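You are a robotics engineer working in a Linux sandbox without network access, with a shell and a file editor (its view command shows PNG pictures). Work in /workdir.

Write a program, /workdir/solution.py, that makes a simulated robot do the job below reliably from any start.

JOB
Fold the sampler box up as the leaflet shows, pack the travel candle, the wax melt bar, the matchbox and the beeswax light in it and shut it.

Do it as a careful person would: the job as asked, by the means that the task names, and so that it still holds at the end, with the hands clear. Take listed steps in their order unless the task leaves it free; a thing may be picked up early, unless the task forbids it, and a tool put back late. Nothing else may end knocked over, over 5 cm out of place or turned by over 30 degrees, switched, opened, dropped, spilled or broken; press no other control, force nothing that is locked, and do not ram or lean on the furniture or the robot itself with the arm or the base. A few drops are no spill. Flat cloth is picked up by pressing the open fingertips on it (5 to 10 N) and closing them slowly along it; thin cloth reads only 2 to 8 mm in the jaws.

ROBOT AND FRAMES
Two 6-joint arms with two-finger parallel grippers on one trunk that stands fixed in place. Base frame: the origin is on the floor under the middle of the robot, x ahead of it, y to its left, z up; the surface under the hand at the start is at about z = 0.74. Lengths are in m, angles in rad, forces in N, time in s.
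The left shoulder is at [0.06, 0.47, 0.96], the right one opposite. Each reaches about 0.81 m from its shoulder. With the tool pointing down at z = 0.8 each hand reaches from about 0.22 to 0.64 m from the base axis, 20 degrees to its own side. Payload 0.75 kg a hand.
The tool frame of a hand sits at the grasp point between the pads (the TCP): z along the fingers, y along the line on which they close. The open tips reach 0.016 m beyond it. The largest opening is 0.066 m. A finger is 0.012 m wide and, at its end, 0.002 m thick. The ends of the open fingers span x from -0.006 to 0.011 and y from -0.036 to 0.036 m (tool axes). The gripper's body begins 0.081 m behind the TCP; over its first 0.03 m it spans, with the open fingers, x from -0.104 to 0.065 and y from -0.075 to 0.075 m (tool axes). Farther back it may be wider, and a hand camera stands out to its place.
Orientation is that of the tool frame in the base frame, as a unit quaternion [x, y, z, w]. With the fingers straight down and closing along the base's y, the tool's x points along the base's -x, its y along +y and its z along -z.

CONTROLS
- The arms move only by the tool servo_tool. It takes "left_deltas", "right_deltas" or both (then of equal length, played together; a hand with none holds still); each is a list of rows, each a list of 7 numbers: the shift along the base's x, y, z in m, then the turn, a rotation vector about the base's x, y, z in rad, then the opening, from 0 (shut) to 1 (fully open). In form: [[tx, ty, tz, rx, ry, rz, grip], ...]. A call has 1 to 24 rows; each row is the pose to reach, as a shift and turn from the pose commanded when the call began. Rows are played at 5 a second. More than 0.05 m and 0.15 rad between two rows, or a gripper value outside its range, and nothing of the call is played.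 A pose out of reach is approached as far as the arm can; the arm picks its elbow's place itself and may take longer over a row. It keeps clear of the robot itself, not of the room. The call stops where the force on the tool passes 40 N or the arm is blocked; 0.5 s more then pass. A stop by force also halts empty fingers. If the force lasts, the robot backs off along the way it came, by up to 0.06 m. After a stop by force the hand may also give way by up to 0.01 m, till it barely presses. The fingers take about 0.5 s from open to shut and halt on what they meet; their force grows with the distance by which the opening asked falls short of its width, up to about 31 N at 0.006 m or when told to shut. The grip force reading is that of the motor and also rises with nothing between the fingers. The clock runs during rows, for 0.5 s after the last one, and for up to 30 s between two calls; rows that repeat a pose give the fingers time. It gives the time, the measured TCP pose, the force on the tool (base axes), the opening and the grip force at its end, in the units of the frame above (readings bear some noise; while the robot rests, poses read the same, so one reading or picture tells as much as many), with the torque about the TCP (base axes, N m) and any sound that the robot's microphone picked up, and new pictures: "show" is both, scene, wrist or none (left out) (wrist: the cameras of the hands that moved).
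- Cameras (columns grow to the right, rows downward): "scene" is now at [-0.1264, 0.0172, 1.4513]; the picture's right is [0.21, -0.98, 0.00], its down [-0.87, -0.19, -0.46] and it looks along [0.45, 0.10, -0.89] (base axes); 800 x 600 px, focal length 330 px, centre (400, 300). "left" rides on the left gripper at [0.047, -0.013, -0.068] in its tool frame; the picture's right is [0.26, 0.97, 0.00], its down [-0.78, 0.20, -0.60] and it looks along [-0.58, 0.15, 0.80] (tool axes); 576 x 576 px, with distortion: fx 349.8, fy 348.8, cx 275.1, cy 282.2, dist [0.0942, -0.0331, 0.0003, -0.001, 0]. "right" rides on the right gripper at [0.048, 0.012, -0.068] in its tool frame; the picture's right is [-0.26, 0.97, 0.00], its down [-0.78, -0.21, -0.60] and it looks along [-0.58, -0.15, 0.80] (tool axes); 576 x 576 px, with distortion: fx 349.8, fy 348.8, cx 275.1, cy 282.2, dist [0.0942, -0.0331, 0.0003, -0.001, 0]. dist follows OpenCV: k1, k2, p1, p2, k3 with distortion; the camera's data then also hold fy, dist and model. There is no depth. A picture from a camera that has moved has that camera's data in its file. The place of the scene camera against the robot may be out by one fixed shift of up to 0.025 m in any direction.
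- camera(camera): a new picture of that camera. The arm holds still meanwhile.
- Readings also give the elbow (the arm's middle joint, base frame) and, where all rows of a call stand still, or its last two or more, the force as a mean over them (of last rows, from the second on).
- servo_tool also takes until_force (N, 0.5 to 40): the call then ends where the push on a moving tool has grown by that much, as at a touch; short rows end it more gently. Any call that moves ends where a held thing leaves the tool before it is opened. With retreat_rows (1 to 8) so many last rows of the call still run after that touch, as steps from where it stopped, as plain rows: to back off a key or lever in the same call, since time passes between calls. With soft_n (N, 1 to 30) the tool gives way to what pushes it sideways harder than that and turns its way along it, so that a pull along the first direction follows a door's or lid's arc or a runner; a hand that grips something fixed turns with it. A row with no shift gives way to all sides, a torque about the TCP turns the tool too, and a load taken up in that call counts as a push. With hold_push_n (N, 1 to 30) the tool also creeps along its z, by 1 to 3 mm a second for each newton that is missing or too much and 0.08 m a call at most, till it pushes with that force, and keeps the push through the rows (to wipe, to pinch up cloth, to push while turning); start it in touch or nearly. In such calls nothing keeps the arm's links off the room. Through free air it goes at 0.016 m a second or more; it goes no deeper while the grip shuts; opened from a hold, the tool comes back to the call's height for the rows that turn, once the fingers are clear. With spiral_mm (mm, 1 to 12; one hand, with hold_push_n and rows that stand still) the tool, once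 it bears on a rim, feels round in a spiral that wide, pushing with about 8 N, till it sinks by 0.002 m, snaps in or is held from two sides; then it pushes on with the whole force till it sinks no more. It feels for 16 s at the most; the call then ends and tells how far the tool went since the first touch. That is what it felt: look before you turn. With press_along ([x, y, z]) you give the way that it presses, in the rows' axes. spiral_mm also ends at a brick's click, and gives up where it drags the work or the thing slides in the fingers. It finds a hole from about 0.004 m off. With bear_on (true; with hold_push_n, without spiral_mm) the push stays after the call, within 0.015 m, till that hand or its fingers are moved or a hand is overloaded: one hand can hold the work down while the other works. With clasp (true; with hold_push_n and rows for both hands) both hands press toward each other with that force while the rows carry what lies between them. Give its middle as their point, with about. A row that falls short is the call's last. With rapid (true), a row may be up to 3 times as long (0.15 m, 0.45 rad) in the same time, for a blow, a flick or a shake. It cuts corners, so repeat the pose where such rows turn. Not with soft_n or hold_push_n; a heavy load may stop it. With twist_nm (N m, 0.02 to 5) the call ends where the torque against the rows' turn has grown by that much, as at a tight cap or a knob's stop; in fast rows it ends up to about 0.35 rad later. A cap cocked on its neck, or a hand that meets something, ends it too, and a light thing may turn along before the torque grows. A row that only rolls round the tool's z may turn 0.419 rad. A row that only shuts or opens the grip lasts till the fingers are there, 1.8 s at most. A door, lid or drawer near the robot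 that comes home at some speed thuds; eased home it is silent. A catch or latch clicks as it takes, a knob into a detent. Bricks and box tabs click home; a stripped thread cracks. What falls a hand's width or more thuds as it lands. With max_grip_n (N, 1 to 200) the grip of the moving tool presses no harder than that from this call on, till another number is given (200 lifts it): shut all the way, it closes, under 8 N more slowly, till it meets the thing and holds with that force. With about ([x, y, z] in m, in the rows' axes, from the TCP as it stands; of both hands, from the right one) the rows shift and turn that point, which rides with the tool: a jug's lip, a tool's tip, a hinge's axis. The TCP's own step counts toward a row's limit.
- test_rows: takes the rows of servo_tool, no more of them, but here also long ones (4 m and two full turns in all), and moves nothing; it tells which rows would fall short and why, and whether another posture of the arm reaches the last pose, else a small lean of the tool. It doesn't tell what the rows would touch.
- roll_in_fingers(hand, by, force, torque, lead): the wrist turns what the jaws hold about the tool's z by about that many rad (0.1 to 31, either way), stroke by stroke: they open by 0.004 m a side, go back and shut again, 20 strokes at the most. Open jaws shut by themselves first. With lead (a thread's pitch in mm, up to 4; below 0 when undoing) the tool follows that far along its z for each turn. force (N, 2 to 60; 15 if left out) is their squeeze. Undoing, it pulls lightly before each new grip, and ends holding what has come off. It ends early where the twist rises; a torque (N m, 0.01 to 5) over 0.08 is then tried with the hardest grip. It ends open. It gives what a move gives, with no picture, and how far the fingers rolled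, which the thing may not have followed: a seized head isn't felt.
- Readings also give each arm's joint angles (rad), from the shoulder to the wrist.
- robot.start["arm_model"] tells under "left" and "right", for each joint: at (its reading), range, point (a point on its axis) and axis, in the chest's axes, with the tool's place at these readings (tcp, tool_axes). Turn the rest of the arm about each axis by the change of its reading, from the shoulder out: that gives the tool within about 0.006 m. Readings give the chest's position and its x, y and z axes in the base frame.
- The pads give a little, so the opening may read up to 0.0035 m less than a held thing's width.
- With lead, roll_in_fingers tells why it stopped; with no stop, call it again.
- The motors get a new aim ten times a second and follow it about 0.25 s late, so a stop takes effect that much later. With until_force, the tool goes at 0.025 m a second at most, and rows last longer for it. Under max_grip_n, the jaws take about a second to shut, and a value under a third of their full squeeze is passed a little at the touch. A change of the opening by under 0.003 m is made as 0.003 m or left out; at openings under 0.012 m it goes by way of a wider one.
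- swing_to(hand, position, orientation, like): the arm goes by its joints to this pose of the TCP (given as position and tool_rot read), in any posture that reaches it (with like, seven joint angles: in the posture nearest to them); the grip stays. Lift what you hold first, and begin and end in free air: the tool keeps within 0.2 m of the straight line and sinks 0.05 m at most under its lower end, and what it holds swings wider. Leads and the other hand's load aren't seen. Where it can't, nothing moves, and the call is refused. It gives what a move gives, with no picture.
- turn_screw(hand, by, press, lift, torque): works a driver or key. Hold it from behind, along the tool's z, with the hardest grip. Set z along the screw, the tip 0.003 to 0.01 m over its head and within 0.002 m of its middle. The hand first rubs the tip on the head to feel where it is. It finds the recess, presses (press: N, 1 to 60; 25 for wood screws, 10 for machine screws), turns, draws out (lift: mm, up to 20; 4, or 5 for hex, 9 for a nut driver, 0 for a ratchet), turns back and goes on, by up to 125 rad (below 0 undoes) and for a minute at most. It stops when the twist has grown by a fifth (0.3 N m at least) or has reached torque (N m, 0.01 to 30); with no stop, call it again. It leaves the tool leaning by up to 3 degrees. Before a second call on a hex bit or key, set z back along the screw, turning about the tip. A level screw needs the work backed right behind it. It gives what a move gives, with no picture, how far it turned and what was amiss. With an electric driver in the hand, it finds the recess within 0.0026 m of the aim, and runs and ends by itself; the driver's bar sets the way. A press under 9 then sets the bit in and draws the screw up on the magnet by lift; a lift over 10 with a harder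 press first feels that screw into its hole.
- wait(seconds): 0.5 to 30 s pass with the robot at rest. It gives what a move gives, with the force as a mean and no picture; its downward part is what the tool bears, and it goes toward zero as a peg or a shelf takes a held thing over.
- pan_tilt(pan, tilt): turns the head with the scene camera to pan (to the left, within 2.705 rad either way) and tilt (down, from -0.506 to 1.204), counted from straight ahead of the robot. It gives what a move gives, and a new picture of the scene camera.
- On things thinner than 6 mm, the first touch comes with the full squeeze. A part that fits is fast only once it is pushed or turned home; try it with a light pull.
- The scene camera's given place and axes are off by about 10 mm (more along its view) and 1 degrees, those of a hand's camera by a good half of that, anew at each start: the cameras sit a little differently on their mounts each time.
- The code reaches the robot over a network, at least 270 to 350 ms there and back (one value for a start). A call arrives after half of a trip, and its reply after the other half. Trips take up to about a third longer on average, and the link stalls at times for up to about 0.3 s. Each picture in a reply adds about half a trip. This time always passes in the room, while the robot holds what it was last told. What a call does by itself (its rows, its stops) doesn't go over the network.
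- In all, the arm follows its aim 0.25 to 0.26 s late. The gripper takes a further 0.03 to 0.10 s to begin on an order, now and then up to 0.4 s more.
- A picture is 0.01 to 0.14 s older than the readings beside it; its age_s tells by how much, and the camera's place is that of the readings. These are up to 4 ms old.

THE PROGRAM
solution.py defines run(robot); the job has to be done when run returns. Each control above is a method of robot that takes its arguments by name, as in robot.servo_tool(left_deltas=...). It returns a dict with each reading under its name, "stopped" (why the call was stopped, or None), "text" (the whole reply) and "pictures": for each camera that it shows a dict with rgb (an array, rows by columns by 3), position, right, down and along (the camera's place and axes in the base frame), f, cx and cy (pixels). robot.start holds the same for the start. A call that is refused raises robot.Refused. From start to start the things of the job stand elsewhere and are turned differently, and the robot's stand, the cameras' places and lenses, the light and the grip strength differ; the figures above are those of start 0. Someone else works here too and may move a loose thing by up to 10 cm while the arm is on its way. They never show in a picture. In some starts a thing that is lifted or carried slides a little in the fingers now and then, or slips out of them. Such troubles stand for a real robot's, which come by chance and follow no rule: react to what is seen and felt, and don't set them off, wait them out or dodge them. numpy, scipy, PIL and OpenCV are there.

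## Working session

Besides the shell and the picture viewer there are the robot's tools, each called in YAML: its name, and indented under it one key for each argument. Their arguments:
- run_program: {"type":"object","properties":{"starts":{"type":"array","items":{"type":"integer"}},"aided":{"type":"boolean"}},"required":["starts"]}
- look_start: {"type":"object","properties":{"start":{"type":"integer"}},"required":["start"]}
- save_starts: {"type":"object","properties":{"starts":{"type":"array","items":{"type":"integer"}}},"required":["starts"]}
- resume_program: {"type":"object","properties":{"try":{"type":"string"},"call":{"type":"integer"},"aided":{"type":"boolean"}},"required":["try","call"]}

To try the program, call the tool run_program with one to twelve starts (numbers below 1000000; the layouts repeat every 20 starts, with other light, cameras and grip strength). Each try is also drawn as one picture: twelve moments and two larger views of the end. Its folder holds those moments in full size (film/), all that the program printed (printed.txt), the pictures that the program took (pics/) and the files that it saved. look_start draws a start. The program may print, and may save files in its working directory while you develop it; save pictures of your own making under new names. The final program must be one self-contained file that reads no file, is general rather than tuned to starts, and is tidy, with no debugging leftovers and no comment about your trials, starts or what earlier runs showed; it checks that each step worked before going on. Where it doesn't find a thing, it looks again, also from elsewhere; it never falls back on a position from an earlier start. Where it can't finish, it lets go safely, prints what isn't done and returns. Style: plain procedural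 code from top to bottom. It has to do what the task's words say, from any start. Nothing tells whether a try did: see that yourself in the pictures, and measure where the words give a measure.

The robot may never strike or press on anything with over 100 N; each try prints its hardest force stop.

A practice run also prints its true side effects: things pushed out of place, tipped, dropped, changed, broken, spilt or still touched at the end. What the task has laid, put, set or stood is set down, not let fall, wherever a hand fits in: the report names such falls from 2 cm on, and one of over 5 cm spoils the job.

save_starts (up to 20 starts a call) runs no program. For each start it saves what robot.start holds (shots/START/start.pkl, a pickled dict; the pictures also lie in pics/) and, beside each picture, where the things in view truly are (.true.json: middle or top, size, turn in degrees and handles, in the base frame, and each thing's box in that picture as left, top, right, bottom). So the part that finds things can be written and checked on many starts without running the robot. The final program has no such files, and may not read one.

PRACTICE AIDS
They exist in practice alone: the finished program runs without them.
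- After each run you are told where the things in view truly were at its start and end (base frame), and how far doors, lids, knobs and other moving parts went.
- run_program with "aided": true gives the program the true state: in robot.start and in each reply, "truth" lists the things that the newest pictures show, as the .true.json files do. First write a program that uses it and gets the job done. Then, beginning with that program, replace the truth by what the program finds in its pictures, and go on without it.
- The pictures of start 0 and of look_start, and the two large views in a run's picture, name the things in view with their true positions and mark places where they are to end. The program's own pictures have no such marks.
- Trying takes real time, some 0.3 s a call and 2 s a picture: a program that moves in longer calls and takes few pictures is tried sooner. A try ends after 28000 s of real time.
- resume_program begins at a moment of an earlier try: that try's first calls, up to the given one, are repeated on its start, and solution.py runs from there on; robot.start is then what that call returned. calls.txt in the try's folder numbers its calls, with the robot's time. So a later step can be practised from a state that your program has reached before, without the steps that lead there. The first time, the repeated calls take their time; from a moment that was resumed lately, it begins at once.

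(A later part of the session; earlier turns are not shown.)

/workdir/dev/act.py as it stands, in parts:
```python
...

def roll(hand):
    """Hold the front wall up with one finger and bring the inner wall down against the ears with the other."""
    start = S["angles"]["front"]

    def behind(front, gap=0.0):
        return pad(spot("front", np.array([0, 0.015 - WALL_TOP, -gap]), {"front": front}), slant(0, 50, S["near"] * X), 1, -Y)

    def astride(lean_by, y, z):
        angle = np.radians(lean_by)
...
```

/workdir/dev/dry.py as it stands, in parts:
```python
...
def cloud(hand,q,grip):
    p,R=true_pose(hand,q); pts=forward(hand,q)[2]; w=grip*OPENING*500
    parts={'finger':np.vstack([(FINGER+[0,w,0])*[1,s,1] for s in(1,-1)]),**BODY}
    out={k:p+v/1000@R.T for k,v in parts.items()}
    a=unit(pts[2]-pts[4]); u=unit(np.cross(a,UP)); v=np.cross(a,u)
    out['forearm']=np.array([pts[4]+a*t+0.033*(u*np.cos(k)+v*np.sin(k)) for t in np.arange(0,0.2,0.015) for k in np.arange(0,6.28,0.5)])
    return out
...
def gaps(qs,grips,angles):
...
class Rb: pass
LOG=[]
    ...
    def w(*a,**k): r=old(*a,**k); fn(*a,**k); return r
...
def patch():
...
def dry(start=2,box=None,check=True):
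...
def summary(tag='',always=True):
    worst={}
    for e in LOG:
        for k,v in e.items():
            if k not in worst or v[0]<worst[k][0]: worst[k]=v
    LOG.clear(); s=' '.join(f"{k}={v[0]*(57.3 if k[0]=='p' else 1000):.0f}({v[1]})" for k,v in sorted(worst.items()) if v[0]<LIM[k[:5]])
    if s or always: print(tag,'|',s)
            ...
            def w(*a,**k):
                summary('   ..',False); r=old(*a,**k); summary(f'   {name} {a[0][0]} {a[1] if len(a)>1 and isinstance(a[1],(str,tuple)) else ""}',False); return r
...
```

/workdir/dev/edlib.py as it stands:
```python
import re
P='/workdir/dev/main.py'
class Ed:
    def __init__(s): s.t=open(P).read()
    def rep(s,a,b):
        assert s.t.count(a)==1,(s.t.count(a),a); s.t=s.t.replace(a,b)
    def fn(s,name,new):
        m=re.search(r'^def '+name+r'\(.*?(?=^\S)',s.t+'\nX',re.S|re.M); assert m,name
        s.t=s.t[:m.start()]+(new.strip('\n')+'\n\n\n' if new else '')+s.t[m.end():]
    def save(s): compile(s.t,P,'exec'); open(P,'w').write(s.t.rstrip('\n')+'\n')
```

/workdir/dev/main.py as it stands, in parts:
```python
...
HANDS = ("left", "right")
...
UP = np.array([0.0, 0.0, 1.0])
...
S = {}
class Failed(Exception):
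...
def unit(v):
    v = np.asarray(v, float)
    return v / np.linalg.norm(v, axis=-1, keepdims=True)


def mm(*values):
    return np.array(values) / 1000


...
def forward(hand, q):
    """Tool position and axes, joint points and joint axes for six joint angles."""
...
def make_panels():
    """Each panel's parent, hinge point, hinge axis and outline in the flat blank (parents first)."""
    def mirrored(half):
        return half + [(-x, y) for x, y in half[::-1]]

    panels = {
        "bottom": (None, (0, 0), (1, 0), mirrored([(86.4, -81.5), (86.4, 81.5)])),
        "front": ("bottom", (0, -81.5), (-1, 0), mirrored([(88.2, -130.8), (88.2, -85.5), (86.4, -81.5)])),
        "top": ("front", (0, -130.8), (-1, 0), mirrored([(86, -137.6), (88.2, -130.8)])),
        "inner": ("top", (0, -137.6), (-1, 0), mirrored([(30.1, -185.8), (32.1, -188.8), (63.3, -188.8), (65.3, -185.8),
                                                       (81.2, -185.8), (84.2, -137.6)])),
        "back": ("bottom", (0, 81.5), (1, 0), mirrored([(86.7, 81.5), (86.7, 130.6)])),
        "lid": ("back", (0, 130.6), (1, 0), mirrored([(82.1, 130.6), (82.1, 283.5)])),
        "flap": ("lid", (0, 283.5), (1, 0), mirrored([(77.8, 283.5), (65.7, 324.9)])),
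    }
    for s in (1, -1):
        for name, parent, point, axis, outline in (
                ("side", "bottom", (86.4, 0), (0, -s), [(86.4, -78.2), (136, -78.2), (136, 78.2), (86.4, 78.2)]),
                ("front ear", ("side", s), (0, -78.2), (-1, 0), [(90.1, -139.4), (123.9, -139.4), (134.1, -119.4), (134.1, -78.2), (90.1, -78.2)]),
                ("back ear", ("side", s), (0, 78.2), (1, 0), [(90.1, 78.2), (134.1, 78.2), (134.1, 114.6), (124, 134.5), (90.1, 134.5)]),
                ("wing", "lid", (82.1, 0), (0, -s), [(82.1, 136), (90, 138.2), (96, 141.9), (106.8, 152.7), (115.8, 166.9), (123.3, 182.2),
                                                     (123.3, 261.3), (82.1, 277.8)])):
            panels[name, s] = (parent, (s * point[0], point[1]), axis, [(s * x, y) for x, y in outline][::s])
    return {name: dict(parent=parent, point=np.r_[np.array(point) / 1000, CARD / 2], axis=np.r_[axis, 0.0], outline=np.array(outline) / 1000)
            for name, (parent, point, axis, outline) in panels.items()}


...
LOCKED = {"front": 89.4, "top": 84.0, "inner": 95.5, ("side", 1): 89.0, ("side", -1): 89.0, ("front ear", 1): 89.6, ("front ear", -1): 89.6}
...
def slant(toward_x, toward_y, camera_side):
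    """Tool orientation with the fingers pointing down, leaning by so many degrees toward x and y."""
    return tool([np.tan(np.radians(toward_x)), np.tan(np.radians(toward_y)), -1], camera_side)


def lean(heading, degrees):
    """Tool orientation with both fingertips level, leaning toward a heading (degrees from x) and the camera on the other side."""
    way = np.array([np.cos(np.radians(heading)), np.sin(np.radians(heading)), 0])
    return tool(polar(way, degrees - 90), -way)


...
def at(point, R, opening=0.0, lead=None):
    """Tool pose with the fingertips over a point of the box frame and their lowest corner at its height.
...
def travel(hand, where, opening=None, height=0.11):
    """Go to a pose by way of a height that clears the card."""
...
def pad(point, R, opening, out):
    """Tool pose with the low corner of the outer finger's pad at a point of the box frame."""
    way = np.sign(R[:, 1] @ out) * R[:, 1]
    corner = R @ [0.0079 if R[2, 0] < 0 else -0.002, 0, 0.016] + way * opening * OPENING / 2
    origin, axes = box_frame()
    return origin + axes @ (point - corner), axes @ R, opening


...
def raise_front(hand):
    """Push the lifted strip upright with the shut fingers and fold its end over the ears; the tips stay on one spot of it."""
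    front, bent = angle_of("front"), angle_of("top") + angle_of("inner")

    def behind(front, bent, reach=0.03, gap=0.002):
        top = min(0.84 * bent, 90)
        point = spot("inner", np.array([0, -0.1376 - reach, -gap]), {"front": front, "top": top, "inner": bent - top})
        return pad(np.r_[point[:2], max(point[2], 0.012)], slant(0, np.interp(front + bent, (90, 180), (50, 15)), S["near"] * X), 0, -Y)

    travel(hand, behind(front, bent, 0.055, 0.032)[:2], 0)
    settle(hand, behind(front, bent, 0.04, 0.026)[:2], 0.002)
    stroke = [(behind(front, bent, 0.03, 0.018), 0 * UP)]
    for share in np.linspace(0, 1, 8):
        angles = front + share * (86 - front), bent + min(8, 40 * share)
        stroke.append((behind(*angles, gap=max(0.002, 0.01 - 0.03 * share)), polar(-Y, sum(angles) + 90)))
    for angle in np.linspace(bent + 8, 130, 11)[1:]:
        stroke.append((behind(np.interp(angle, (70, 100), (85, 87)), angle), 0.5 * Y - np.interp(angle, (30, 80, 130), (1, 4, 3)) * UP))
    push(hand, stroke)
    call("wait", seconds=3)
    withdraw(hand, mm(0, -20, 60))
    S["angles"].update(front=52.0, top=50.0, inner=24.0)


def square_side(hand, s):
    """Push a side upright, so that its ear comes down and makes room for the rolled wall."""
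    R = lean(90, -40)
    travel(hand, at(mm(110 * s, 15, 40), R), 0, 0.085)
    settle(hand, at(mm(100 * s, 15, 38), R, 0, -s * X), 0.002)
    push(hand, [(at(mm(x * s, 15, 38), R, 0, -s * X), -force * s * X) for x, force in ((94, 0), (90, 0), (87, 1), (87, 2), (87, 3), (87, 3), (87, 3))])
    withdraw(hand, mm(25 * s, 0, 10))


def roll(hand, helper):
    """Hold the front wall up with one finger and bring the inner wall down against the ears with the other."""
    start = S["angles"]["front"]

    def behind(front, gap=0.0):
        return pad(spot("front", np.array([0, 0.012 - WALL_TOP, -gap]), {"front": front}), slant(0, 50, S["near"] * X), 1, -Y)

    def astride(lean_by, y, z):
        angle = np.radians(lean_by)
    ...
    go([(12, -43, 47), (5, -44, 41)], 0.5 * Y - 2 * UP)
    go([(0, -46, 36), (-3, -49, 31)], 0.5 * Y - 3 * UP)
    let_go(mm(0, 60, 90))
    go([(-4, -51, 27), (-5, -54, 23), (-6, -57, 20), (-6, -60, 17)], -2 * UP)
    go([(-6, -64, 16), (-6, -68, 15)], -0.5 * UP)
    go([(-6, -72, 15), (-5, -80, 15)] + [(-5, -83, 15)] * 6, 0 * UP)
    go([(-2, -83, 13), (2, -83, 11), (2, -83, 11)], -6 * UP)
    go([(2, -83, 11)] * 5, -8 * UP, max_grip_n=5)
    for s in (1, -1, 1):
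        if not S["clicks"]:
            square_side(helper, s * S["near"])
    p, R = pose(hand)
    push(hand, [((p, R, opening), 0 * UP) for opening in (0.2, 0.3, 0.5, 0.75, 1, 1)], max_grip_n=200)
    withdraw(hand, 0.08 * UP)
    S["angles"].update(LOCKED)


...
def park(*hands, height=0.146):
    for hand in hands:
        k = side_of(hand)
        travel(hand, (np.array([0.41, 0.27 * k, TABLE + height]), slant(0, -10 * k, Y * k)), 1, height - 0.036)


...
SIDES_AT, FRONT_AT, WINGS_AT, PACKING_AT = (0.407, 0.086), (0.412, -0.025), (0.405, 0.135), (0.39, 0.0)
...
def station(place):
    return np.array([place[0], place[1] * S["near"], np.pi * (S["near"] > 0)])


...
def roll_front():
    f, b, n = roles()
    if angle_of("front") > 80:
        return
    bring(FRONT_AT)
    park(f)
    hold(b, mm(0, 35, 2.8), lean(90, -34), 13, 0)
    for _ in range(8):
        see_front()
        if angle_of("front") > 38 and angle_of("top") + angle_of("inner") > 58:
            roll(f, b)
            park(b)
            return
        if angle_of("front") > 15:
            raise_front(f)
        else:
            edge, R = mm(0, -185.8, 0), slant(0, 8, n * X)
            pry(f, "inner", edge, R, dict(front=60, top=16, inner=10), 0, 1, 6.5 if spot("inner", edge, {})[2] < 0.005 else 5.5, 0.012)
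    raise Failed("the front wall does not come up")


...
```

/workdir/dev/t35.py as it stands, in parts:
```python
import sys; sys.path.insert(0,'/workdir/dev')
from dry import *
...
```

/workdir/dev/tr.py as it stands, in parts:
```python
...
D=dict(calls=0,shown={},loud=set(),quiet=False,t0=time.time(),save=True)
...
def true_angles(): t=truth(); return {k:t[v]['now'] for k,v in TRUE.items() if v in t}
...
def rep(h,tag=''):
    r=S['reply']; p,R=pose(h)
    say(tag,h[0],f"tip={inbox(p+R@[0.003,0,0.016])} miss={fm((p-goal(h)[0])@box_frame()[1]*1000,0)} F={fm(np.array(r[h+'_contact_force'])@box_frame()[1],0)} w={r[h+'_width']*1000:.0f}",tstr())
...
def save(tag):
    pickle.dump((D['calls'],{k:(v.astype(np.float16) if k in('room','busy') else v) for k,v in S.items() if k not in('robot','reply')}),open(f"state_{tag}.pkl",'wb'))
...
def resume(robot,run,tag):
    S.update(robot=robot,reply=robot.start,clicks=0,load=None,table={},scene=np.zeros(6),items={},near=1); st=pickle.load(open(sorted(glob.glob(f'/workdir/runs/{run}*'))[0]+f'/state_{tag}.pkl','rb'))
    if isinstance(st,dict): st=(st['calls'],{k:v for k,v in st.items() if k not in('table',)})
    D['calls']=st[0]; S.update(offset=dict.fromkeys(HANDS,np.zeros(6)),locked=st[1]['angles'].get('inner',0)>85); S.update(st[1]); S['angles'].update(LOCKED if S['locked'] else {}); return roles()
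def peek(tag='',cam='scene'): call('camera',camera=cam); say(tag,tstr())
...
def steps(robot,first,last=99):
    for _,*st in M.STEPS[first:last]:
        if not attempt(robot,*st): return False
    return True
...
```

```bash
cd /workdir/dev; cat > t51.py <<'EOF'
import sys; sys.path.insert(0,'/workdir/dev')
from dry import *
patch()
for start in (2,12):
  f,b,n=dry(start); S['box']=station(FRONT_AT); S['angles'].update(LOCKED); S['angles'].update({('back ear',1):85,('back ear',-1):85})
  S['check']=False; park(f,b)
  for fx in (0,-20,-35):
    travel(f,pad(mm(fx*n,-73,7),slant(0,2,n*X),0.13,Y)[:2],0.13)
    for bx in (55,70):
      for head in (0,15,30):
        for ln in (40,50,58):
          try:
            S['check']=False; park(b); LOG.clear()
            R=lean(90-head*n,-ln)
            travel(b,at(mm(bx*n,-80,75),R),0,0.08); travel(b,at(mm(bx*n,-80,52),R),0,0.05)
            g=gaps(S['goal'],S['grip'],S['angles']); w={}
            for e in LOG[-3:]: w.update(e)
            print(start,fx,bx,head,ln,'hands %.0f %s'%(g['hands'][0]*1000,g['hands'][1]),'card %.0f'%(1000*g['card '+b[0]][0]),'table %.0f'%(1000*g['table '+b[0]][0]),' '.join(f"{k}={v[0]*(57.3 if k[0]=='p' else 1000):.0f}" for k,v in w.items() if k[-1]==b[0]))
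          except Failed as e: print(start,fx,bx,head,ln,e)
  break
EOF
python t51.py
```

```text
2 0 55 0 40 hands 1 rail/rail card 20 table 70 plimt r=25 pitch r=30 reach r=123 railx r=281
2 0 55 0 50 hands 1 rail/rail card -1 table 42 plimt r=25 pitch r=30 reach r=142 railx r=281
2 0 55 0 58 hands 2 rail/rail card -1 table 20 plimt r=23 pitch r=35 reach r=153 railx r=281
2 0 55 15 40 hands 2 cam/finger card 20 table 70 plimt r=28 pitch r=16 reach r=140 railx r=265
2 0 55 15 50 hands 3 cam/finger card -0 table 42 plimt r=28 pitch r=16 reach r=164 railx r=261
2 0 55 15 58 hands 6 rail/rail card -1 table 20 plimt r=26 pitch r=25 reach r=178 railx r=259
2 0 55 30 40 the right hand cannot reach [0.356 0.017 0.834]
2 0 55 30 50 the right hand cannot reach [ 0.368 -0.052  0.845]
2 0 55 30 58 the right hand cannot reach [ 0.373 -0.08   0.849]
2 0 70 0 40 hands 1 rail/rail card 19 table 70 plimt r=27 pitch r=28 reach r=132 railx r=266
2 0 70 0 50 hands 1 rail/rail card -1 table 42 plimt r=26 pitch r=28 reach r=152 railx r=266
2 0 70 0 58 hands 2 rail/rail card -1 table 20 plimt r=24 pitch r=34 reach r=163 railx r=266
2 0 70 15 40 hands 2 cam/finger card 19 table 70 plimt r=29 pitch r=15 reach r=148 railx r=250
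2 0 70 15 50 hands 2 cam/finger card 4 table 42 plimt r=29 pitch r=15 reach r=172 railx r=246
2 0 70 15 58 hands 8 cam/finger card 1 table 20 plimt r=27 pitch r=26 reach r=187 railx r=244
2 0 70 30 40 hands 3 cam/finger card 42 table 70 plimt r=5 pitch r=8 reach r=153 railx r=239
2 0 70 30 50 the right hand cannot reach [ 0.358 -0.052  0.845]
2 0 70 30 58 the right hand cannot reach [ 0.364 -0.08   0.849]
2 -20 55 0 40 hands 1 cam/finger card 20 table 70 plimt r=25 pitch r=30 reach r=123 railx r=281
2 -20 55 0 50 hands 2 rail/rail card -1 table 42 plimt r=25 pitch r=30 reach r=142 railx r=281
2 -20 55 0 58 hands 3 rail/rail card -1 table 20 plimt r=23 pitch r=35 reach r=153 railx r=281
2 -20 55 15 40 hands 2 cam/finger card 20 table 70 plimt r=28 pitch r=16 reach r=140 railx r=265
2 -20 55 15 50 hands 3 rail/rail card -0 table 42 plimt r=28 pitch r=16 reach r=164 railx r=261
2 -20 55 15 58 hands 10 cam/finger card -1 table 20 plimt r=26 pitch r=25 reach r=178 railx r=259
2 -20 55 30 40 the right hand cannot reach [0.356 0.017 0.834]
2 -20 55 30 50 the right hand cannot reach [ 0.368 -0.052  0.845]
2 -20 55 30 58 the right hand cannot reach [ 0.373 -0.08   0.849]
2 -20 70 0 40 hands 1 rail/rail card 19 table 70 plimt r=27 pitch r=28 reach r=132 railx r=266
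2 -20 70 0 50 hands 1 rail/rail card -1 table 42 plimt r=26 pitch r=28 reach r=152 railx r=266
2 -20 70 0 58 hands 2 rail/rail card -1 table 20 plimt r=24 pitch r=34 reach r=163 railx r=266
2 -20 70 15 40 hands 4 rail/rail card 19 table 70 plimt r=29 pitch r=15 reach r=148 railx r=250
2 -20 70 15 50 hands 5 rail/rail card 4 table 42 plimt r=29 pitch r=15 reach r=172 railx r=246
2 -20 70 15 58 hands 14 rail/rail card 1 table 20 plimt r=27 pitch r=26 reach r=187 railx r=244
2 -20 70 30 40 hands 17 cam/finger card 42 table 70 plimt r=5 pitch r=8 reach r=153 railx r=239
2 -20 70 30 50 the right hand cannot reach [ 0.358 -0.052  0.845]
2 -20 70 30 58 the right hand cannot reach [ 0.364 -0.08   0.849]
2 -35 55 0 40 hands 1 rail/rail card 20 table 70 plimt r=25 pitch r=30 reach r=123 railx r=281
2 -35 55 0 50 hands 1 rail/rail card -1 table 42 plimt r=25 pitch r=30 reach r=142 railx r=281
2 -35 55 0 58 hands 2 rail/rail card -1 table 20 plimt r=23 pitch r=35 reach r=153 railx r=281
2 -35 55 15 40 hands 4 rail/rail card 20 table 70 plimt r=28 pitch r=16 reach r=140 railx r=265
2 -35 55 15 50 hands 5 rail/rail card -0 table 42 plimt r=28 pitch r=16 reach r=164 railx r=261
2 -35 55 15 58 hands 14 rail/rail card -1 table 20 plimt r=26 pitch r=25 reach r=178 railx r=259
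2 -35 55 30 40 the right hand cannot reach [0.356 0.017 0.834]
2 -35 55 30 50 the right hand cannot reach [ 0.368 -0.052  0.845]
2 -35 55 30 58 the right hand cannot reach [ 0.373 -0.08   0.849]
2 -35 70 0 40 hands 1 rail/rail card 19 table 70 plimt r=27 pitch r=28 reach r=132 railx r=266
2 -35 70 0 50 hands 1 rail/rail card -1 table 42 plimt r=26 pitch r=28 reach r=152 railx r=266
2 -35 70 0 58 hands 2 rail/rail card -1 table 20 plimt r=24 pitch r=34 reach r=163 railx r=266
2 -35 70 15 40 hands 18 rail/rail card 19 table 70 plimt r=29 pitch r=15 reach r=148 railx r=250
2 -35 70 15 50 hands 19 rail/rail card 4 table 42 plimt r=29 pitch r=15 reach r=172 railx r=246
2 -35 70 15 58 hands 25 rail/rail card 1 table 20 plimt r=27 pitch r=26 reach r=187 railx r=244
2 -35 70 30 40 hands 32 cam/finger card 42 table 70 plimt r=5 pitch r=8 reach r=153 railx r=239
2 -35 70 30 50 the right hand cannot reach [ 0.358 -0.052  0.845]
2 -35 70 30 58 the right hand cannot reach [ 0.364 -0.08   0.849]
```

```bash
cd /workdir/dev; cat > ed2.py <<'EOF'
from edlib import *
import re
e=Ed()
e.rep('''    for s in (1, -1, 1):
        if not S["clicks"]:
            square_side(helper, s * S["near"])
''','')
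s=e.s if hasattr(e,'s') else None
e.fn('square_side','')
e.rep("def roll(hand, helper):","def roll(hand):")
e.rep("roll(f, b)\n","roll(f)\n")
e.rep('''    for angle in np.linspace(bent + 8, 130, 11)[1:]:
        stroke.append((behind(np.interp(angle, (70, 100), (85, 87)), angle), 0.5 * Y - np.interp(angle, (30, 80, 130), (1, 4, 3)) * UP))
''','''    stroke += [(behind(86, bent + 8, reach), Y) for reach in (0.025, 0.02, 0.015, 0.011)]
    for angle in np.linspace(bent + 8, 116, 13)[1:]:
        inward, down = [np.interp(angle, (20, 45, 80, 116), forces) for forces in ((1, 2.5, 1.5, 1), (0, 5, 9, 9))]
        stroke.append((behind(87, angle, 0.011), inward * Y - down * UP))
''')
e.save()
EOF
python ed2.py; sed -n '/^def raise_front/,/^def seat/p' main.py | head -40;  cat > ../solution.py <<'EOF'
import sys; sys.path.insert(0,'/workdir/dev')
from tr import *
@guarded
def run(robot):
    f,b,n=resume(robot,'097_start12','262'); D.update(loud={'raise_front','go'},chunk=3,force=34,camera='scene',quiet=True); M.TRIES=1
    print(steps(robot,8,9)); peek(); print(true_angles())
EOF
```

```text
def raise_front(hand):
    """Push the lifted strip upright with the shut fingers and fold its end over the ears; the tips stay on one spot of it."""
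    front, bent = angle_of("front"), angle_of("top") + angle_of("inner")

    def behind(front, bent, reach=0.03, gap=0.002):
        top = min(0.84 * bent, 90)
        point = spot("inner", np.array([0, -0.1376 - reach, -gap]), {"front": front, "top": top, "inner": bent - top})
        return pad(np.r_[point[:2], max(point[2], 0.012)], slant(0, np.interp(front + bent, (90, 180), (50, 15)), S["near"] * X), 0, -Y)

    travel(hand, behind(front, bent, 0.055, 0.032)[:2], 0)
    settle(hand, behind(front, bent, 0.04, 0.026)[:2], 0.002)
    stroke = [(behind(front, bent, 0.03, 0.018), 0 * UP)]
    for share in np.linspace(0, 1, 8):
        angles = front + share * (86 - front), bent + min(8, 40 * share)
        stroke.append((behind(*angles, gap=max(0.002, 0.01 - 0.03 * share)), polar(-Y, sum(angles) + 90)))
    stroke += [(behind(86, bent + 8, reach), Y) for reach in (0.025, 0.02, 0.015, 0.011)]
    for angle in np.linspace(bent + 8, 116, 13)[1:]:
        inward, down = [np.interp(angle, (20, 45, 80, 116), forces) for forces in ((1, 2.5, 1.5, 1), (0, 5, 9, 9))]
        stroke.append((behind(87, angle, 0.011), inward * Y - down * UP))
    push(hand, stroke)
    call("wait", seconds=3)
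    withdraw(hand, mm(0, -20, 60))
    S["angles"].update(front=52.0, top=50.0, inner=24.0)


def roll(hand):
    """Hold the front wall up with one finger and bring the inner wall down against the ears with the other."""
    start = S["angles"]["front"]

    def behind(front, gap=0.0):
        return pad(spot("front", np.array([0, 0.012 - WALL_TOP, -gap]), {"front": front}), slant(0, 50, S["near"] * X), 1, -Y)

    def astride(lean_by, y, z):
        angle = np.radians(lean_by)
        width = (y + 0.083) / np.cos(angle) if lean_by >= 0 else (y + 0.083) * np.cos(angle) + (z - 0.051) * np.sin(angle)
        return pad(np.array([0, y, z]), slant(0, lean_by, S["near"] * X), max(0, width / OPENING), Y)

    def go(keys, force, **options):
        push(hand, [(astride(lean_by, y / 1000, z / 1000), force) for lean_by, y, z in keys], **options)
```

resume_program:
  try: "097_start12"
  call: 262
  aided: true

```text
start 12: the program ran to its end; ended at 881 s after 173 calls; force stops 0; side effects: sampler is still touched; picture: runs/104_start12/film.png
truly, at the start (base frame, m): sampler box middle [0.407, 0.041, 0.741], turned -4.0 degrees; travel candle middle [0.35, -0.4, 0.75], turned -133.0 degrees; sampler box inside top [0.407, 0.042, 0.743], turned -4.0 degrees; wax melt bar middle [0.498, -0.362, 0.749], turned 61.0 degrees; matchbox middle [0.311, -0.269, 0.748], turned -139.0 degrees; beeswax light middle [0.536, 0.482, 0.749], turned 92.0 degrees; sampler box left side middle [0.296, 0.049, 0.741], turned to 0.0 degrees (shut 90.0, open 0.0); sampler box left back ear middle [0.304, 0.154, 0.741], turned to 0.0 degrees (shut 90.0, open 0.0); sampler box back wall middle [0.415, 0.147, 0.741], turned to -0.0 degrees (shut 90.0, open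 0.0); sampler box left front ear middle [0.289, -0.059, 0.741], turned to -0.0 degrees (shut 90.0, open 0.0); sampler box front wall middle [0.399, -0.065, 0.741], turned to -0.0 degrees (shut 90.0, open 0.0); sampler box left lid wing middle [0.321, 0.258, 0.741], turned to 0.0 degrees (shut 90.0, open 0.0); sampler box lid middle [0.422, 0.247, 0.741], turned to 0.0 degrees (shut 90.0, open 0.0); sampler box right side middle [0.518, 0.033, 0.741], turned to 0.0 degrees (shut 90.0, open 0.0); sampler box right back ear middle [0.525, 0.138, 0.741], turned to 0.0 degrees (shut 90.0, open 0.0); sampler box wall top middle [0.397, -0.093, 0.741], turned to -0.0 degrees (shut 90.0, open 0.0)
truly, at the end (base frame, m): sampler box middle [0.412, 0.022, 0.741], turned 0.0 degrees; travel candle middle [0.35, -0.4, 0.75], turned -133.0 degrees; sampler box inside top [0.413, 0.023, 0.743], turned 0.0 degrees; wax melt bar middle [0.498, -0.362, 0.749], turned 61.0 degrees; matchbox middle [0.434, -0.45, 0.748], turned -177.0 degrees; beeswax light middle [0.536, 0.482, 0.749], turned 92.0 degrees; sampler box inner wall middle [0.412, -0.086, 0.816], turned to 4.8 degrees (shut 90.0, open 0.0); sampler box back wall middle [0.413, 0.128, 0.742], turned to 0.2 degrees (shut 90.0, open 0.0); sampler box wall top middle [0.412, -0.081, 0.789], turned to 10.3 degrees (shut 90.0, open 0.0); sampler box right back ear middle [0.484, 0.101, 0.775], turned to 86.9 degrees (shut 90.0, open 0.0); sampler box left back ear middle [0.342, 0.105, 0.774], turned to 80.5 degrees (shut 90.0, open 0.0); sampler box front wall middle [0.412, -0.07, 0.764], turned to 65.2 degrees (shut 90.0, open 0.0); sampler box right side middle [0.509, 0.021, 0.764], turned to 67.0 degrees (shut 90.0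, open 0.0); sampler box left front ear middle [0.344, -0.056, 0.775], turned to 90.5 degrees (shut 90.0, open 0.0); sampler box left side middle [0.317, 0.022, 0.764], turned to 68.0 degrees (shut 90.0, open 0.0); sampler box right front ear middle [0.481, -0.057, 0.775], turned to 90.0 degrees (shut 90.0, open 0.0)
truly, parts that move: sampler box left side turns from 90 (shut) to 0 (open) degrees: 0 at the start, 0 to 85.1 on the way, 68 at the end; sampler box left back ear turns from 90 (shut) to 0 (open) degrees: 0 at the start, 0 to 80.7 on the way, 80.5 at the end; sampler box back wall turns from 90 (shut) to 0 (open) degrees: -0 at the start, -0 to 0.2 on the way, 0.2 at the end; sampler box left front ear turns from 90 (shut) to 0 (open) degrees: -0 at the start, -0 to 152.3 on the way, 90.5 at the end; sampler box front wall turns from 90 (shut) to 0 (open) degrees: -0 at the start, -0.1 to 112.4 on the way, 65.2 at the end; sampler box left lid wing turns from 90 (shut) to 0 (open) degrees: 0 at the start, 0 to 0.3 on the way, 0.3 at the end; sampler box lid turns from 90 (shut) to 0 (open) degrees: 0 at the start, -0.2 to 0 on the way, -0.2 at the end; sampler box right side turns from 90 (shut) to 0 (open) degrees: 0 at the start, 0 to 84.1 on the way, 67 at the end
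lock front: the front wall does not come up
False
{'front': 65.2, 'top': 10.3, 'inner': 4.8, 'back': 0.2, ('side', 1): 67.0, ('front ear', 1): 90.0, ('back ear', 1): 86.9, ('side', -1): 68.0, ('front ear', -1): 90.6, ('back ear', -1): 80.5}
```

```bash
cd /workdir; cat runs/104_start12/trace.txt | cut -c1-220
```

```text
#262 == lock_front t=580 real=2
#275 look r 0.87 r=(-0 0 -0) d=(1 -1 0) front=1/0 top=0/-0 inner=0 T:side+=84 fear+=87 bear+=87 side-=85 fear-=82 bear-=81 box=(412 19 0 0) 
#282 look r 0.88 r=(-0 -0 0) d=(1 -1 1) front=1/-0 top=3/7 inner=5/2  
#292 look r 0.88 r=(-0 0 0) d=(1 -1 1) front=25/26 top=10/9 inner=6/4 T:side-=83 
#296 raise_front r tip=(-5 -148 54) miss=(-0 -0 -3) F=(-1 -0 -4) w=0 T:front=37
#298 raise_front r tip=(-5 -114 78) miss=(1 -2 -3) F=(-1 -3 -4) w=0 T:front=61 top=14 inner=6 fear-=84
#300 raise_front r tip=(-6 -76 86) miss=(0 -2 -1) F=(-5 -5 3) w=0 T:front=87 fear+=89 side-=82 fear-=89
#302 raise_front r tip=(-6 -81 72) miss=(1 -2 -1) F=(1 -0 3) w=0 
#304 raise_front r tip=(-8 -80 61) miss=(2 -4 -0) F=(-5 -8 2) w=0 T:front=91 fear+=95 fear-=93
#306 raise_front r tip=(-8 -78 57) miss=(4 -4 6) F=(-8 -14 10) w=0 T:front=94 top=16 fear+=138 side-=80 fear-=122
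#308 raise_front r tip=(-8 -70 57) miss=(4 2 14) F=(-7 -11 15) w=0 T:front=102 inner=5 side+=73 fear+=149 side-=70 fear-=141
#310 raise_front r tip=(-8 -66 56) miss=(4 5 20) F=(-9 -11 19) w=0 T:front=107 top=18 side+=67 fear+=152 side-=67 fear-=151
#312 raise_front r tip=(-8 -63 55) miss=(3 8 21) F=(-7 -6 18) w=0 T:front=110 side+=63 side-=63
#316 look r 0.81 r=(-0 -0 0) d=(0 0 -3) front=63/64 top=17/10 inner=0/5 T:side+=67 fear+=90 side-=68 fear-=89  !side+=78/67 !side-=82/68 !fear-=83/89
#320 raise_front r tip=(-6 -108 84) miss=(0 -1 -0) F=(-5 -4 2) w=0 T:front=68
#322 raise_front r tip=(-6 -88 87) miss=(1 -1 -0) F=(-4 -4 3) w=0 T:front=80
#324 raise_front r tip=(-6 -75 86) miss=(0 -1 -1) F=(-6 -5 2) w=0 T:front=90 fear+=92 fear-=92
#326 raise_front r tip=(-6 -80 73) miss=(1 -1 -1) F=(1 1 2) w=0 T:fear+=90 fear-=90
#328 raise_front r tip=(-10 -77 61) miss=(1 -1 -0) F=(-6 -6 2) w=0 T:front=93 fear+=98 fear-=98
#330 raise_front r tip=(-11 -75 55) miss=(1 -1 3) F=(-7 -8 5) w=0 T:front=97 fear+=109 fear-=111
#332 raise_front r tip=(-10 -69 53) miss=(1 3 11) F=(-8 -8 10) w=0 T:front=104 fear+=139 fear-=140
#334 raise_front r tip=(-10 -64 52) miss=(1 8 17) F=(-7 -5 17) w=0 T:front=108 top=16 side+=65 fear+=152 side-=65 fear-=152
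#336 raise_front r tip=(-10 -62 52) miss=(1 9 17) F=(-8 -5 14) w=0 T:side+=62 side-=62 fear-=150
#340 look r 0.85 r=(-0 -0 -0) d=(-0 0 0) front=64/64 top=17/10 inner=0/5 T:side+=67 fear+=90 side-=68 fear-=90  !side+=76/67 !side-=80/68 !fear-=84/90
#344 raise_front r tip=(-7 -108 84) miss=(-0 -1 -0) F=(-5 -4 2) w=0 T:front=67
#346 raise_front r tip=(-7 -89 86) miss=(-0 -1 -1) F=(-5 -4 2) w=0 T:front=80
#348 raise_front r tip=(-7 -75 86) miss=(0 -1 -1) F=(-4 -6 2) w=0 T:front=89
#350 raise_front r tip=(-6 -80 74) miss=(1 -1 0) F=(1 1 3) w=0 T:front=87
#352 raise_front r tip=(-10 -76 61) miss=(1 -1 0) F=(-5 -5 2) w=0 T:front=93 fear+=97 fear-=97
#354 raise_front r tip=(-12 -74 55) miss=(1 -1 3) F=(-6 -7 4) w=0 T:front=97 fear+=109 fear-=110
#356 raise_front r tip=(-11 -69 54) miss=(1 4 11) F=(-7 -6 11) w=0 T:front=103 fear+=137 fear-=138
#358 raise_front r tip=(-11 -64 52) miss=(0 8 17) F=(-8 -7 16) w=0 T:front=108 top=16 side+=65 fear+=151 side-=65 fear-=152
#360 raise_front r tip=(-11 -62 51) miss=(0 10 17) F=(-7 -3 15) w=0 T:front=110 side+=62 side-=62
#364 look r 0.91 r=(-0 0 0) d=(-0 -0 0) front=64/64 top=15/10 inner=1/5 T:side+=67 fear+=90 side-=68 fear-=90  !side+=76/67 !side-=74/68 !fear-=85/90
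#368 raise_front r tip=(-6 -107 84) miss=(1 -0 -1) F=(-5 -5 2) w=0 T:front=68
#370 raise_front r tip=(-6 -88 86) miss=(1 0 -1) F=(-5 -4 2) w=0 T:front=80
#372 raise_front r tip=(-5 -74 86) miss=(2 -0 -0) F=(-5 -5 3) w=0 T:front=90 fear+=92 fear-=92
#374 raise_front r tip=(-6 -79 73) miss=(1 -0 -1) F=(3 1 3) w=0 T:front=88 fear+=90 fear-=90
#376 raise_front r tip=(-10 -77 62) miss=(1 -1 0) F=(-6 -6 3) w=0 T:front=93 fear+=98 fear-=98
#378 raise_front r tip=(-11 -74 55) miss=(2 -0 3) F=(-6 -8 7) w=0 T:front=98 fear+=112 fear-=113
#380 raise_front r tip=(-10 -67 54) miss=(2 5 11) F=(-7 -7 11) w=0 T:front=105 fear+=142 fear-=143
#382 raise_front r tip=(-10 -64 53) miss=(1 8 17) F=(-12 -10 16) w=0 T:front=109 top=16 side+=64 fear+=151 side-=65 fear-=152 box=(412 22 0 0)
#384 raise_front r tip=(-10 -62 52) miss=(1 10 18) F=(-8 -4 16) w=0 T:front=111 side+=61 side-=61
#388 look r 0.91 r=(0 -0 -0) d=(-1 0 0) front=64/65 top=17/10 inner=0/5 T:side+=67 fear+=90 side-=68 fear-=90  !side+=74/67
#392 raise_front r tip=(-5 -107 83) miss=(1 -1 -1) F=(-4 -5 2) w=0 T:front=68
#394 raise_front r tip=(-6 -89 86) miss=(1 -1 -1) F=(-6 -6 2) w=0 T:front=80
#396 raise_front r tip=(-5 -75 85) miss=(1 -1 -1) F=(-5 -7 3) w=0 T:front=89 fear+=92
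#398 raise_front r tip=(-5 -80 72) miss=(1 -2 -2) F=(2 1 2) w=0 T:front=88 fear+=90
#400 raise_front r tip=(-10 -77 60) miss=(1 -2 -1) F=(-6 -6 2) w=0 T:front=93 fear+=98 fear-=98
#402 raise_front r tip=(-10 -74 55) miss=(2 -1 4) F=(-7 -8 6) w=0 T:front=98 fear+=111 fear-=113
#404 raise_front r tip=(-10 -68 54) miss=(2 5 12) F=(-8 -8 11) w=0 T:front=105 fear+=140 fear-=142
#406 raise_front r tip=(-9 -64 53) miss=(2 8 17) F=(-8 -8 17) w=0 T:front=108 top=15 side+=65 fear+=150 side-=65 fear-=151
#408 raise_front r tip=(-9 -62 52) miss=(2 10 18) F=(-7 -5 17) w=0 T:front=110 side+=62 side-=62
#412 look r 0.94 r=(0 -0 -0) d=(-0 0 0) front=64/65 top=17/10 inner=0/5 T:side+=67 fear+=90 side-=68 fear-=90  !side-=73/68
#416 raise_front r tip=(-5 -105 84) miss=(1 1 -1) F=(-4 -3 2) w=0 T:front=69
#418 raise_front r tip=(-6 -87 85) miss=(-0 -0 -2) F=(-6 -5 1) w=0 T:front=81
#420 raise_front r tip=(-6 -73 85) miss=(1 0 -1) F=(-5 -5 3) w=0 T:front=90 fear+=93 fear-=93
#422 raise_front r tip=(-6 -79 72) miss=(0 -0 -2) F=(1 1 3) w=0 T:front=89 fear+=90 fear-=90
#424 raise_front r tip=(-11 -77 61) miss=(1 -1 -0) F=(-6 -6 2) w=0 T:front=93 fear+=98 fear-=99
#426 raise_front r tip=(-11 -73 56) miss=(1 0 4) F=(-7 -8 7) w=0 T:front=98 fear+=115 fear-=116
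#428 raise_front r tip=(-11 -67 55) miss=(1 5 12) F=(-7 -7 12) w=0 T:front=104 fear+=139 fear-=140
#430 raise_front r tip=(-10 -63 53) miss=(1 8 17) F=(-11 -10 18) w=0 T:front=109 top=16 side+=64 fear+=152 side-=64 fear-=152
#432 raise_front r tip=(-10 -62 52) miss=(1 10 18) F=(-8 -5 16) w=0 T:front=110 side+=61 side-=61 fear-=150
#434 lock front: the front wall does not come up
#435  T:front=65 top=10 side+=67 fear+=90 side-=68 fear-=91
#435 saved z
```

```bash
cd /workdir/dev; cat > t51.py <<'EOF'
import sys; sys.path.insert(0,'/workdir/dev')
from dry import *
from dry import _hull
import dry as Dr
patch()
def far_gap():
    C={h:cloud(h,S['goal'][h],S['grip'][h]) for h in HANDS}
    return gaps(S['goal'],S['grip'],S['angles'])
for start in (2,):
  f,b,n=dry(start); S['box']=station(FRONT_AT); S['angles'].update(LOCKED); S['angles'].update({('back ear',1):85,('back ear',-1):85})
  S['check']=False; park(f,b); out=[]
  for fx,ft in ((0,0),(-20,0),(-35,0),(-20,15),(0,15),(0,25),(-35,15)):
    travel(f,pad(mm(fx*n,-73,7),slant(ft*n,2,n*X),0.13,Y)[:2],0.13); wf=dict(LOG[-1]); q=S['goal'][f]; pts=forward(f,q)[2]
    print('f',fx,ft,'reach',round(1000*(0.608-np.linalg.norm(pts[4]-pts[1]))),'pitch',round(57.3*q[4]))
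    for bx in (60,72):
      for tx in (0,-10,-20):
        for ln in (20,30,40,48):
          try:
            S['check']=False; park(b); LOG.clear()
            R=slant(tx*n,-ln,n*X)
            travel(b,at(mm(bx*n,-80,75),R),0,0.08); travel(b,at(mm(bx*n,-80,52),R),0,0.05)
            g=gaps(S['goal'],S['grip'],S['angles']); w={}
            for e in LOG[-3:]: w.update(e)
            if g['hands'][0]>0.017: print(start,fx,ft,bx,tx,ln,'hands %.0f %s'%(g['hands'][0]*1000,g['hands'][1]),'card %.0f'%(1000*g['card '+b[0]][0]),'table %.0f'%(1000*g['table '+b[0]][0]),' '.join(f"{k}={v[0]*(57.3 if k[0]=='p' else 1000):.0f}" for k,v in w.items() if k[-1]==b[0]))
          except Failed as e: pass
EOF
python t51.py
```

```text
f 0 0 reach 69 pitch 61
f -20 0 reach 55 pitch 64
f -35 0 reach 45 pitch 67
2 -35 0 60 -20 30 hands 19 cam/finger card 48 table 90 plimt r=28 pitch r=19 reach r=128 railx r=321
2 -35 0 60 -20 40 hands 18 cam/finger card 30 table 72 plimt r=29 pitch r=8 reach r=151 railx r=325
2 -35 0 60 -20 48 hands 18 cam/finger card 14 table 57 plimt r=28 pitch r=13 reach r=165 railx r=329
2 -35 0 72 -10 30 hands 19 cam/finger card 52 table 96 plimt r=27 pitch r=26 reach r=120 railx r=326
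2 -35 0 72 -10 40 hands 20 cam/finger card 32 table 76 plimt r=28 pitch r=17 reach r=145 railx r=328
2 -35 0 72 -10 48 hands 20 rail/d405 card 15 table 60 plimt r=28 pitch r=19 reach r=160 railx r=330
2 -35 0 72 -20 30 hands 29 wrist/d405 card 53 table 90 plimt r=29 pitch r=19 reach r=133 railx r=309
2 -35 0 72 -20 40 hands 30 cam/finger card 33 table 72 plimt r=30 pitch r=6 reach r=157 railx r=313
2 -35 0 72 -20 48 hands 29 cam/finger card 16 table 57 plimt r=29 pitch r=12 reach r=172 railx r=317
f -20 15 reach 16 pitch 87
2 -20 15 60 -10 30 hands 21 cam/finger card 49 table 96 plimt r=26 pitch r=27 reach r=114 railx r=338
2 -20 15 60 -10 40 hands 20 cam/finger card 31 table 76 plimt r=27 pitch r=19 reach r=138 railx r=340
2 -20 15 60 -10 48 hands 21 rail/d405 card 14 table 60 plimt r=27 pitch r=20 reach r=153 railx r=342
2 -20 15 60 -20 20 hands 29 wrist/d405 card 64 table 107 plimt r=25 pitch r=35 reach r=100 railx r=319
2 -20 15 60 -20 30 hands 31 cam/finger card 48 table 90 plimt r=28 pitch r=19 reach r=128 railx r=321
2 -20 15 60 -20 40 hands 29 cam/finger card 30 table 72 plimt r=29 pitch r=8 reach r=151 railx r=325
2 -20 15 60 -20 48 hands 29 cam/finger card 14 table 57 plimt r=28 pitch r=13 reach r=165 railx r=329
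2 -20 15 72 -10 30 hands 23 rail/d405 card 52 table 96 plimt r=27 pitch r=26 reach r=120 railx r=326
2 -20 15 72 -10 40 hands 19 rail/d405 card 32 table 76 plimt r=28 pitch r=17 reach r=145 railx r=328
2 -20 15 72 -10 48 hands 19 rail/d405 card 15 table 60 plimt r=28 pitch r=19 reach r=160 railx r=330
2 -20 15 72 -20 20 hands 40 wrist/d405 card 69 table 107 plimt r=26 pitch r=34 reach r=105 railx r=307
2 -20 15 72 -20 30 hands 43 cam/finger card 53 table 90 plimt r=29 pitch r=19 reach r=133 railx r=309
2 -20 15 72 -20 40 hands 36 rail/d405 card 33 table 72 plimt r=30 pitch r=6 reach r=157 railx r=313
2 -20 15 72 -20 48 hands 32 rail/d405 card 16 table 57 plimt r=29 pitch r=12 reach r=172 railx r=317
f 0 15 reach 31 pitch 81
2 0 15 72 -20 20 hands 21 wrist/d405 card 69 table 107 plimt r=26 pitch r=34 reach r=105 railx r=307
2 0 15 72 -20 30 hands 23 cam/finger card 53 table 90 plimt r=29 pitch r=19 reach r=133 railx r=309
2 0 15 72 -20 40 hands 21 cam/finger card 33 table 72 plimt r=30 pitch r=6 reach r=157 railx r=313
2 0 15 72 -20 48 hands 22 cam/finger card 16 table 57 plimt r=29 pitch r=12 reach r=172 railx r=317Traceback (most recent call last):
  File "/workdir/dev/t51.py", line 13, in <module>
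    travel(f,pad(mm(fx*n,-73,7),slant(ft*n,2,n*X),0.13,Y)[:2],0.13); wf=dict(LOG[-1]); q=S['goal'][f]; pts=forward(f,q)[2]
    ~~~~~~^^^^^^^^^^^^^^^^^^^^^^^^^^^^^^^^^^^^^^^^^^^^^^^^^^^^^^^^^
  File "/workdir/dev/main.py", line 928, in travel
    drive({hand: rise + [point + (S["grip"][hand] if opening is None else opening,) for point in rest]})
    ~~~~~^^^^^^^^^^^^^^^^^^^^^^^^^^^^^^^^^^^^^^^^^^^^^^^^^^^^^^^^^^^^^^^^^^^^^^^^^^^^^^^^^^^^^^^^^^^^^^^
  File "/workdir/dev/dry.py", line 56, in fake_drive
    rows=schedule(paths); S['ncalls']+=(len(rows)+23)//24; S['nrows']+=len(rows)
  File "/workdir/dev/main.py", line 210, in schedule
    plans = {hand: plan(hand, path) for hand, path in paths.items()}
                   ~~~~^^^^^^^^^^^^
  File "/workdir/dev/main.py", line 187, in plan
    raise Failed(f"the {hand} hand cannot reach {np.round(point[0], 3)}")
main.Failed: the left hand cannot reach [0.417 0.053 0.85 ]
```

```bash
cd /workdir/dev; cat > t51.py <<'EOF'
import sys; sys.path.insert(0,'/workdir/dev')
from dry import *
patch()
for start in (2,):
  f,b,n=dry(start); S['box']=station(FRONT_AT); S['angles'].update(LOCKED); S['angles'].update({('back ear',1):85,('back ear',-1):85})
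  S['check']=False; park(f,b); out=[]
  for fx,ft in ((0,0),(-20,0),(-35,0)):
    travel(f,pad(mm(fx*n,-73,7),slant(ft*n,2,n*X),0.13,Y)[:2],0.13); wf=dict(LOG[-1]); q=S['goal'][f]; pts=forward(f,q)[2]
    for bx in (70,):
     for cam in ((0,1),(0,-1),(1,1),(1,-1)):
      for tx in (0,-10,-20,-30):
        for ln in (0,10):
          try:
            S['check']=False; park(b); LOG.clear()
            R=slant(tx*n,-ln,unit([cam[0]*n,cam[1],0]))
            travel(b,at(mm(bx*n,-76,75),R),0,0.08); travel(b,at(mm(bx*n,-76,52),R),0,0.05)
            g=gaps(S['goal'],S['grip'],S['angles']); w={}
            for e in LOG[-3:]: w.update(e)
            if g['hands'][0]>0.015: print(fx,cam,bx,tx,ln,'hands %.0f %s'%(g['hands'][0]*1000,g['hands'][1]),'table %.0f'%(1000*g['table '+b[0]][0]),' '.join(f"{k}={v[0]*(57.3 if k[0]=='p' else 1000):.0f}" for k,v in w.items() if k[-1]==b[0]))
          except Failed as e: pass
EOF
python t51.py
```

```text
-20 (0, 1) 70 -20 0 hands 22 wrist/rail table 118 plimt r=14 pitch r=66 reach r=43 railx r=233
-20 (0, 1) 70 -20 10 hands 21 wrist/rail table 114 plimt r=21 pitch r=50 reach r=76 railx r=233
-20 (0, 1) 70 -30 0 hands 31 cam/finger table 99 plimt r=15 pitch r=62 reach r=56 railx r=221
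-20 (0, 1) 70 -30 10 hands 30 cam/finger table 96 plimt r=21 pitch r=47 reach r=86 railx r=221
-20 (0, -1) 70 -20 0 hands 22 wrist/rail table 118 plimt r=7 pitch r=65 reach r=49 railx r=233
-20 (0, -1) 70 -20 10 hands 21 wrist/rail table 113 plimt r=7 pitch r=48 reach r=81 railx r=233
-20 (1, -1) 70 -30 0 hands 22 cam/finger table 102 plimt r=16 pitch r=61 reach r=60 railx r=238
-20 (1, -1) 70 -30 10 hands 22 cam/finger table 96 plimt r=22 pitch r=46 reach r=90 railx r=241
-35 (0, 1) 70 -10 0 hands 18 wrist/rail table 135 plimt r=10 pitch r=73 reach r=28 railx r=248
-35 (0, 1) 70 -10 10 hands 18 wrist/rail table 128 plimt r=19 pitch r=56 reach r=61 railx r=248
-35 (0, 1) 70 -20 0 hands 33 forearm/rail table 118 plimt r=14 pitch r=66 reach r=43 railx r=233
-35 (0, 1) 70 -20 10 hands 36 wrist/rail table 114 plimt r=21 pitch r=50 reach r=76 railx r=233
-35 (0, 1) 70 -30 0 hands 45 cam/finger table 99 plimt r=15 pitch r=62 reach r=56 railx r=221
-35 (0, 1) 70 -30 10 hands 45 cam/finger table 96 plimt r=21 pitch r=47 reach r=86 railx r=221
-35 (0, -1) 70 -10 0 hands 18 wrist/rail table 135 plimt r=12 pitch r=72 reach r=34 railx r=248
-35 (0, -1) 70 -10 10 hands 18 wrist/rail table 129 plimt r=18 pitch r=54 reach r=67 railx r=248
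-35 (0, -1) 70 -20 0 hands 33 forearm/rail table 118 plimt r=7 pitch r=65 reach r=49 railx r=233
-35 (0, -1) 70 -20 10 hands 36 wrist/rail table 113 plimt r=7 pitch r=48 reach r=81 railx r=233
-35 (1, -1) 70 -20 0 hands 27 cam/finger table 120 plimt r=15 pitch r=65 reach r=47 railx r=254
-35 (1, -1) 70 -20 10 hands 26 cam/finger table 113 plimt r=22 pitch r=49 reach r=79 railx r=256
-35 (1, -1) 70 -30 0 hands 37 cam/finger table 102 plimt r=16 pitch r=61 reach r=60 railx r=238
-35 (1, -1) 70 -30 10 hands 37 cam/finger table 96 plimt r=22 pitch r=46 reach r=90 railx r=241
```

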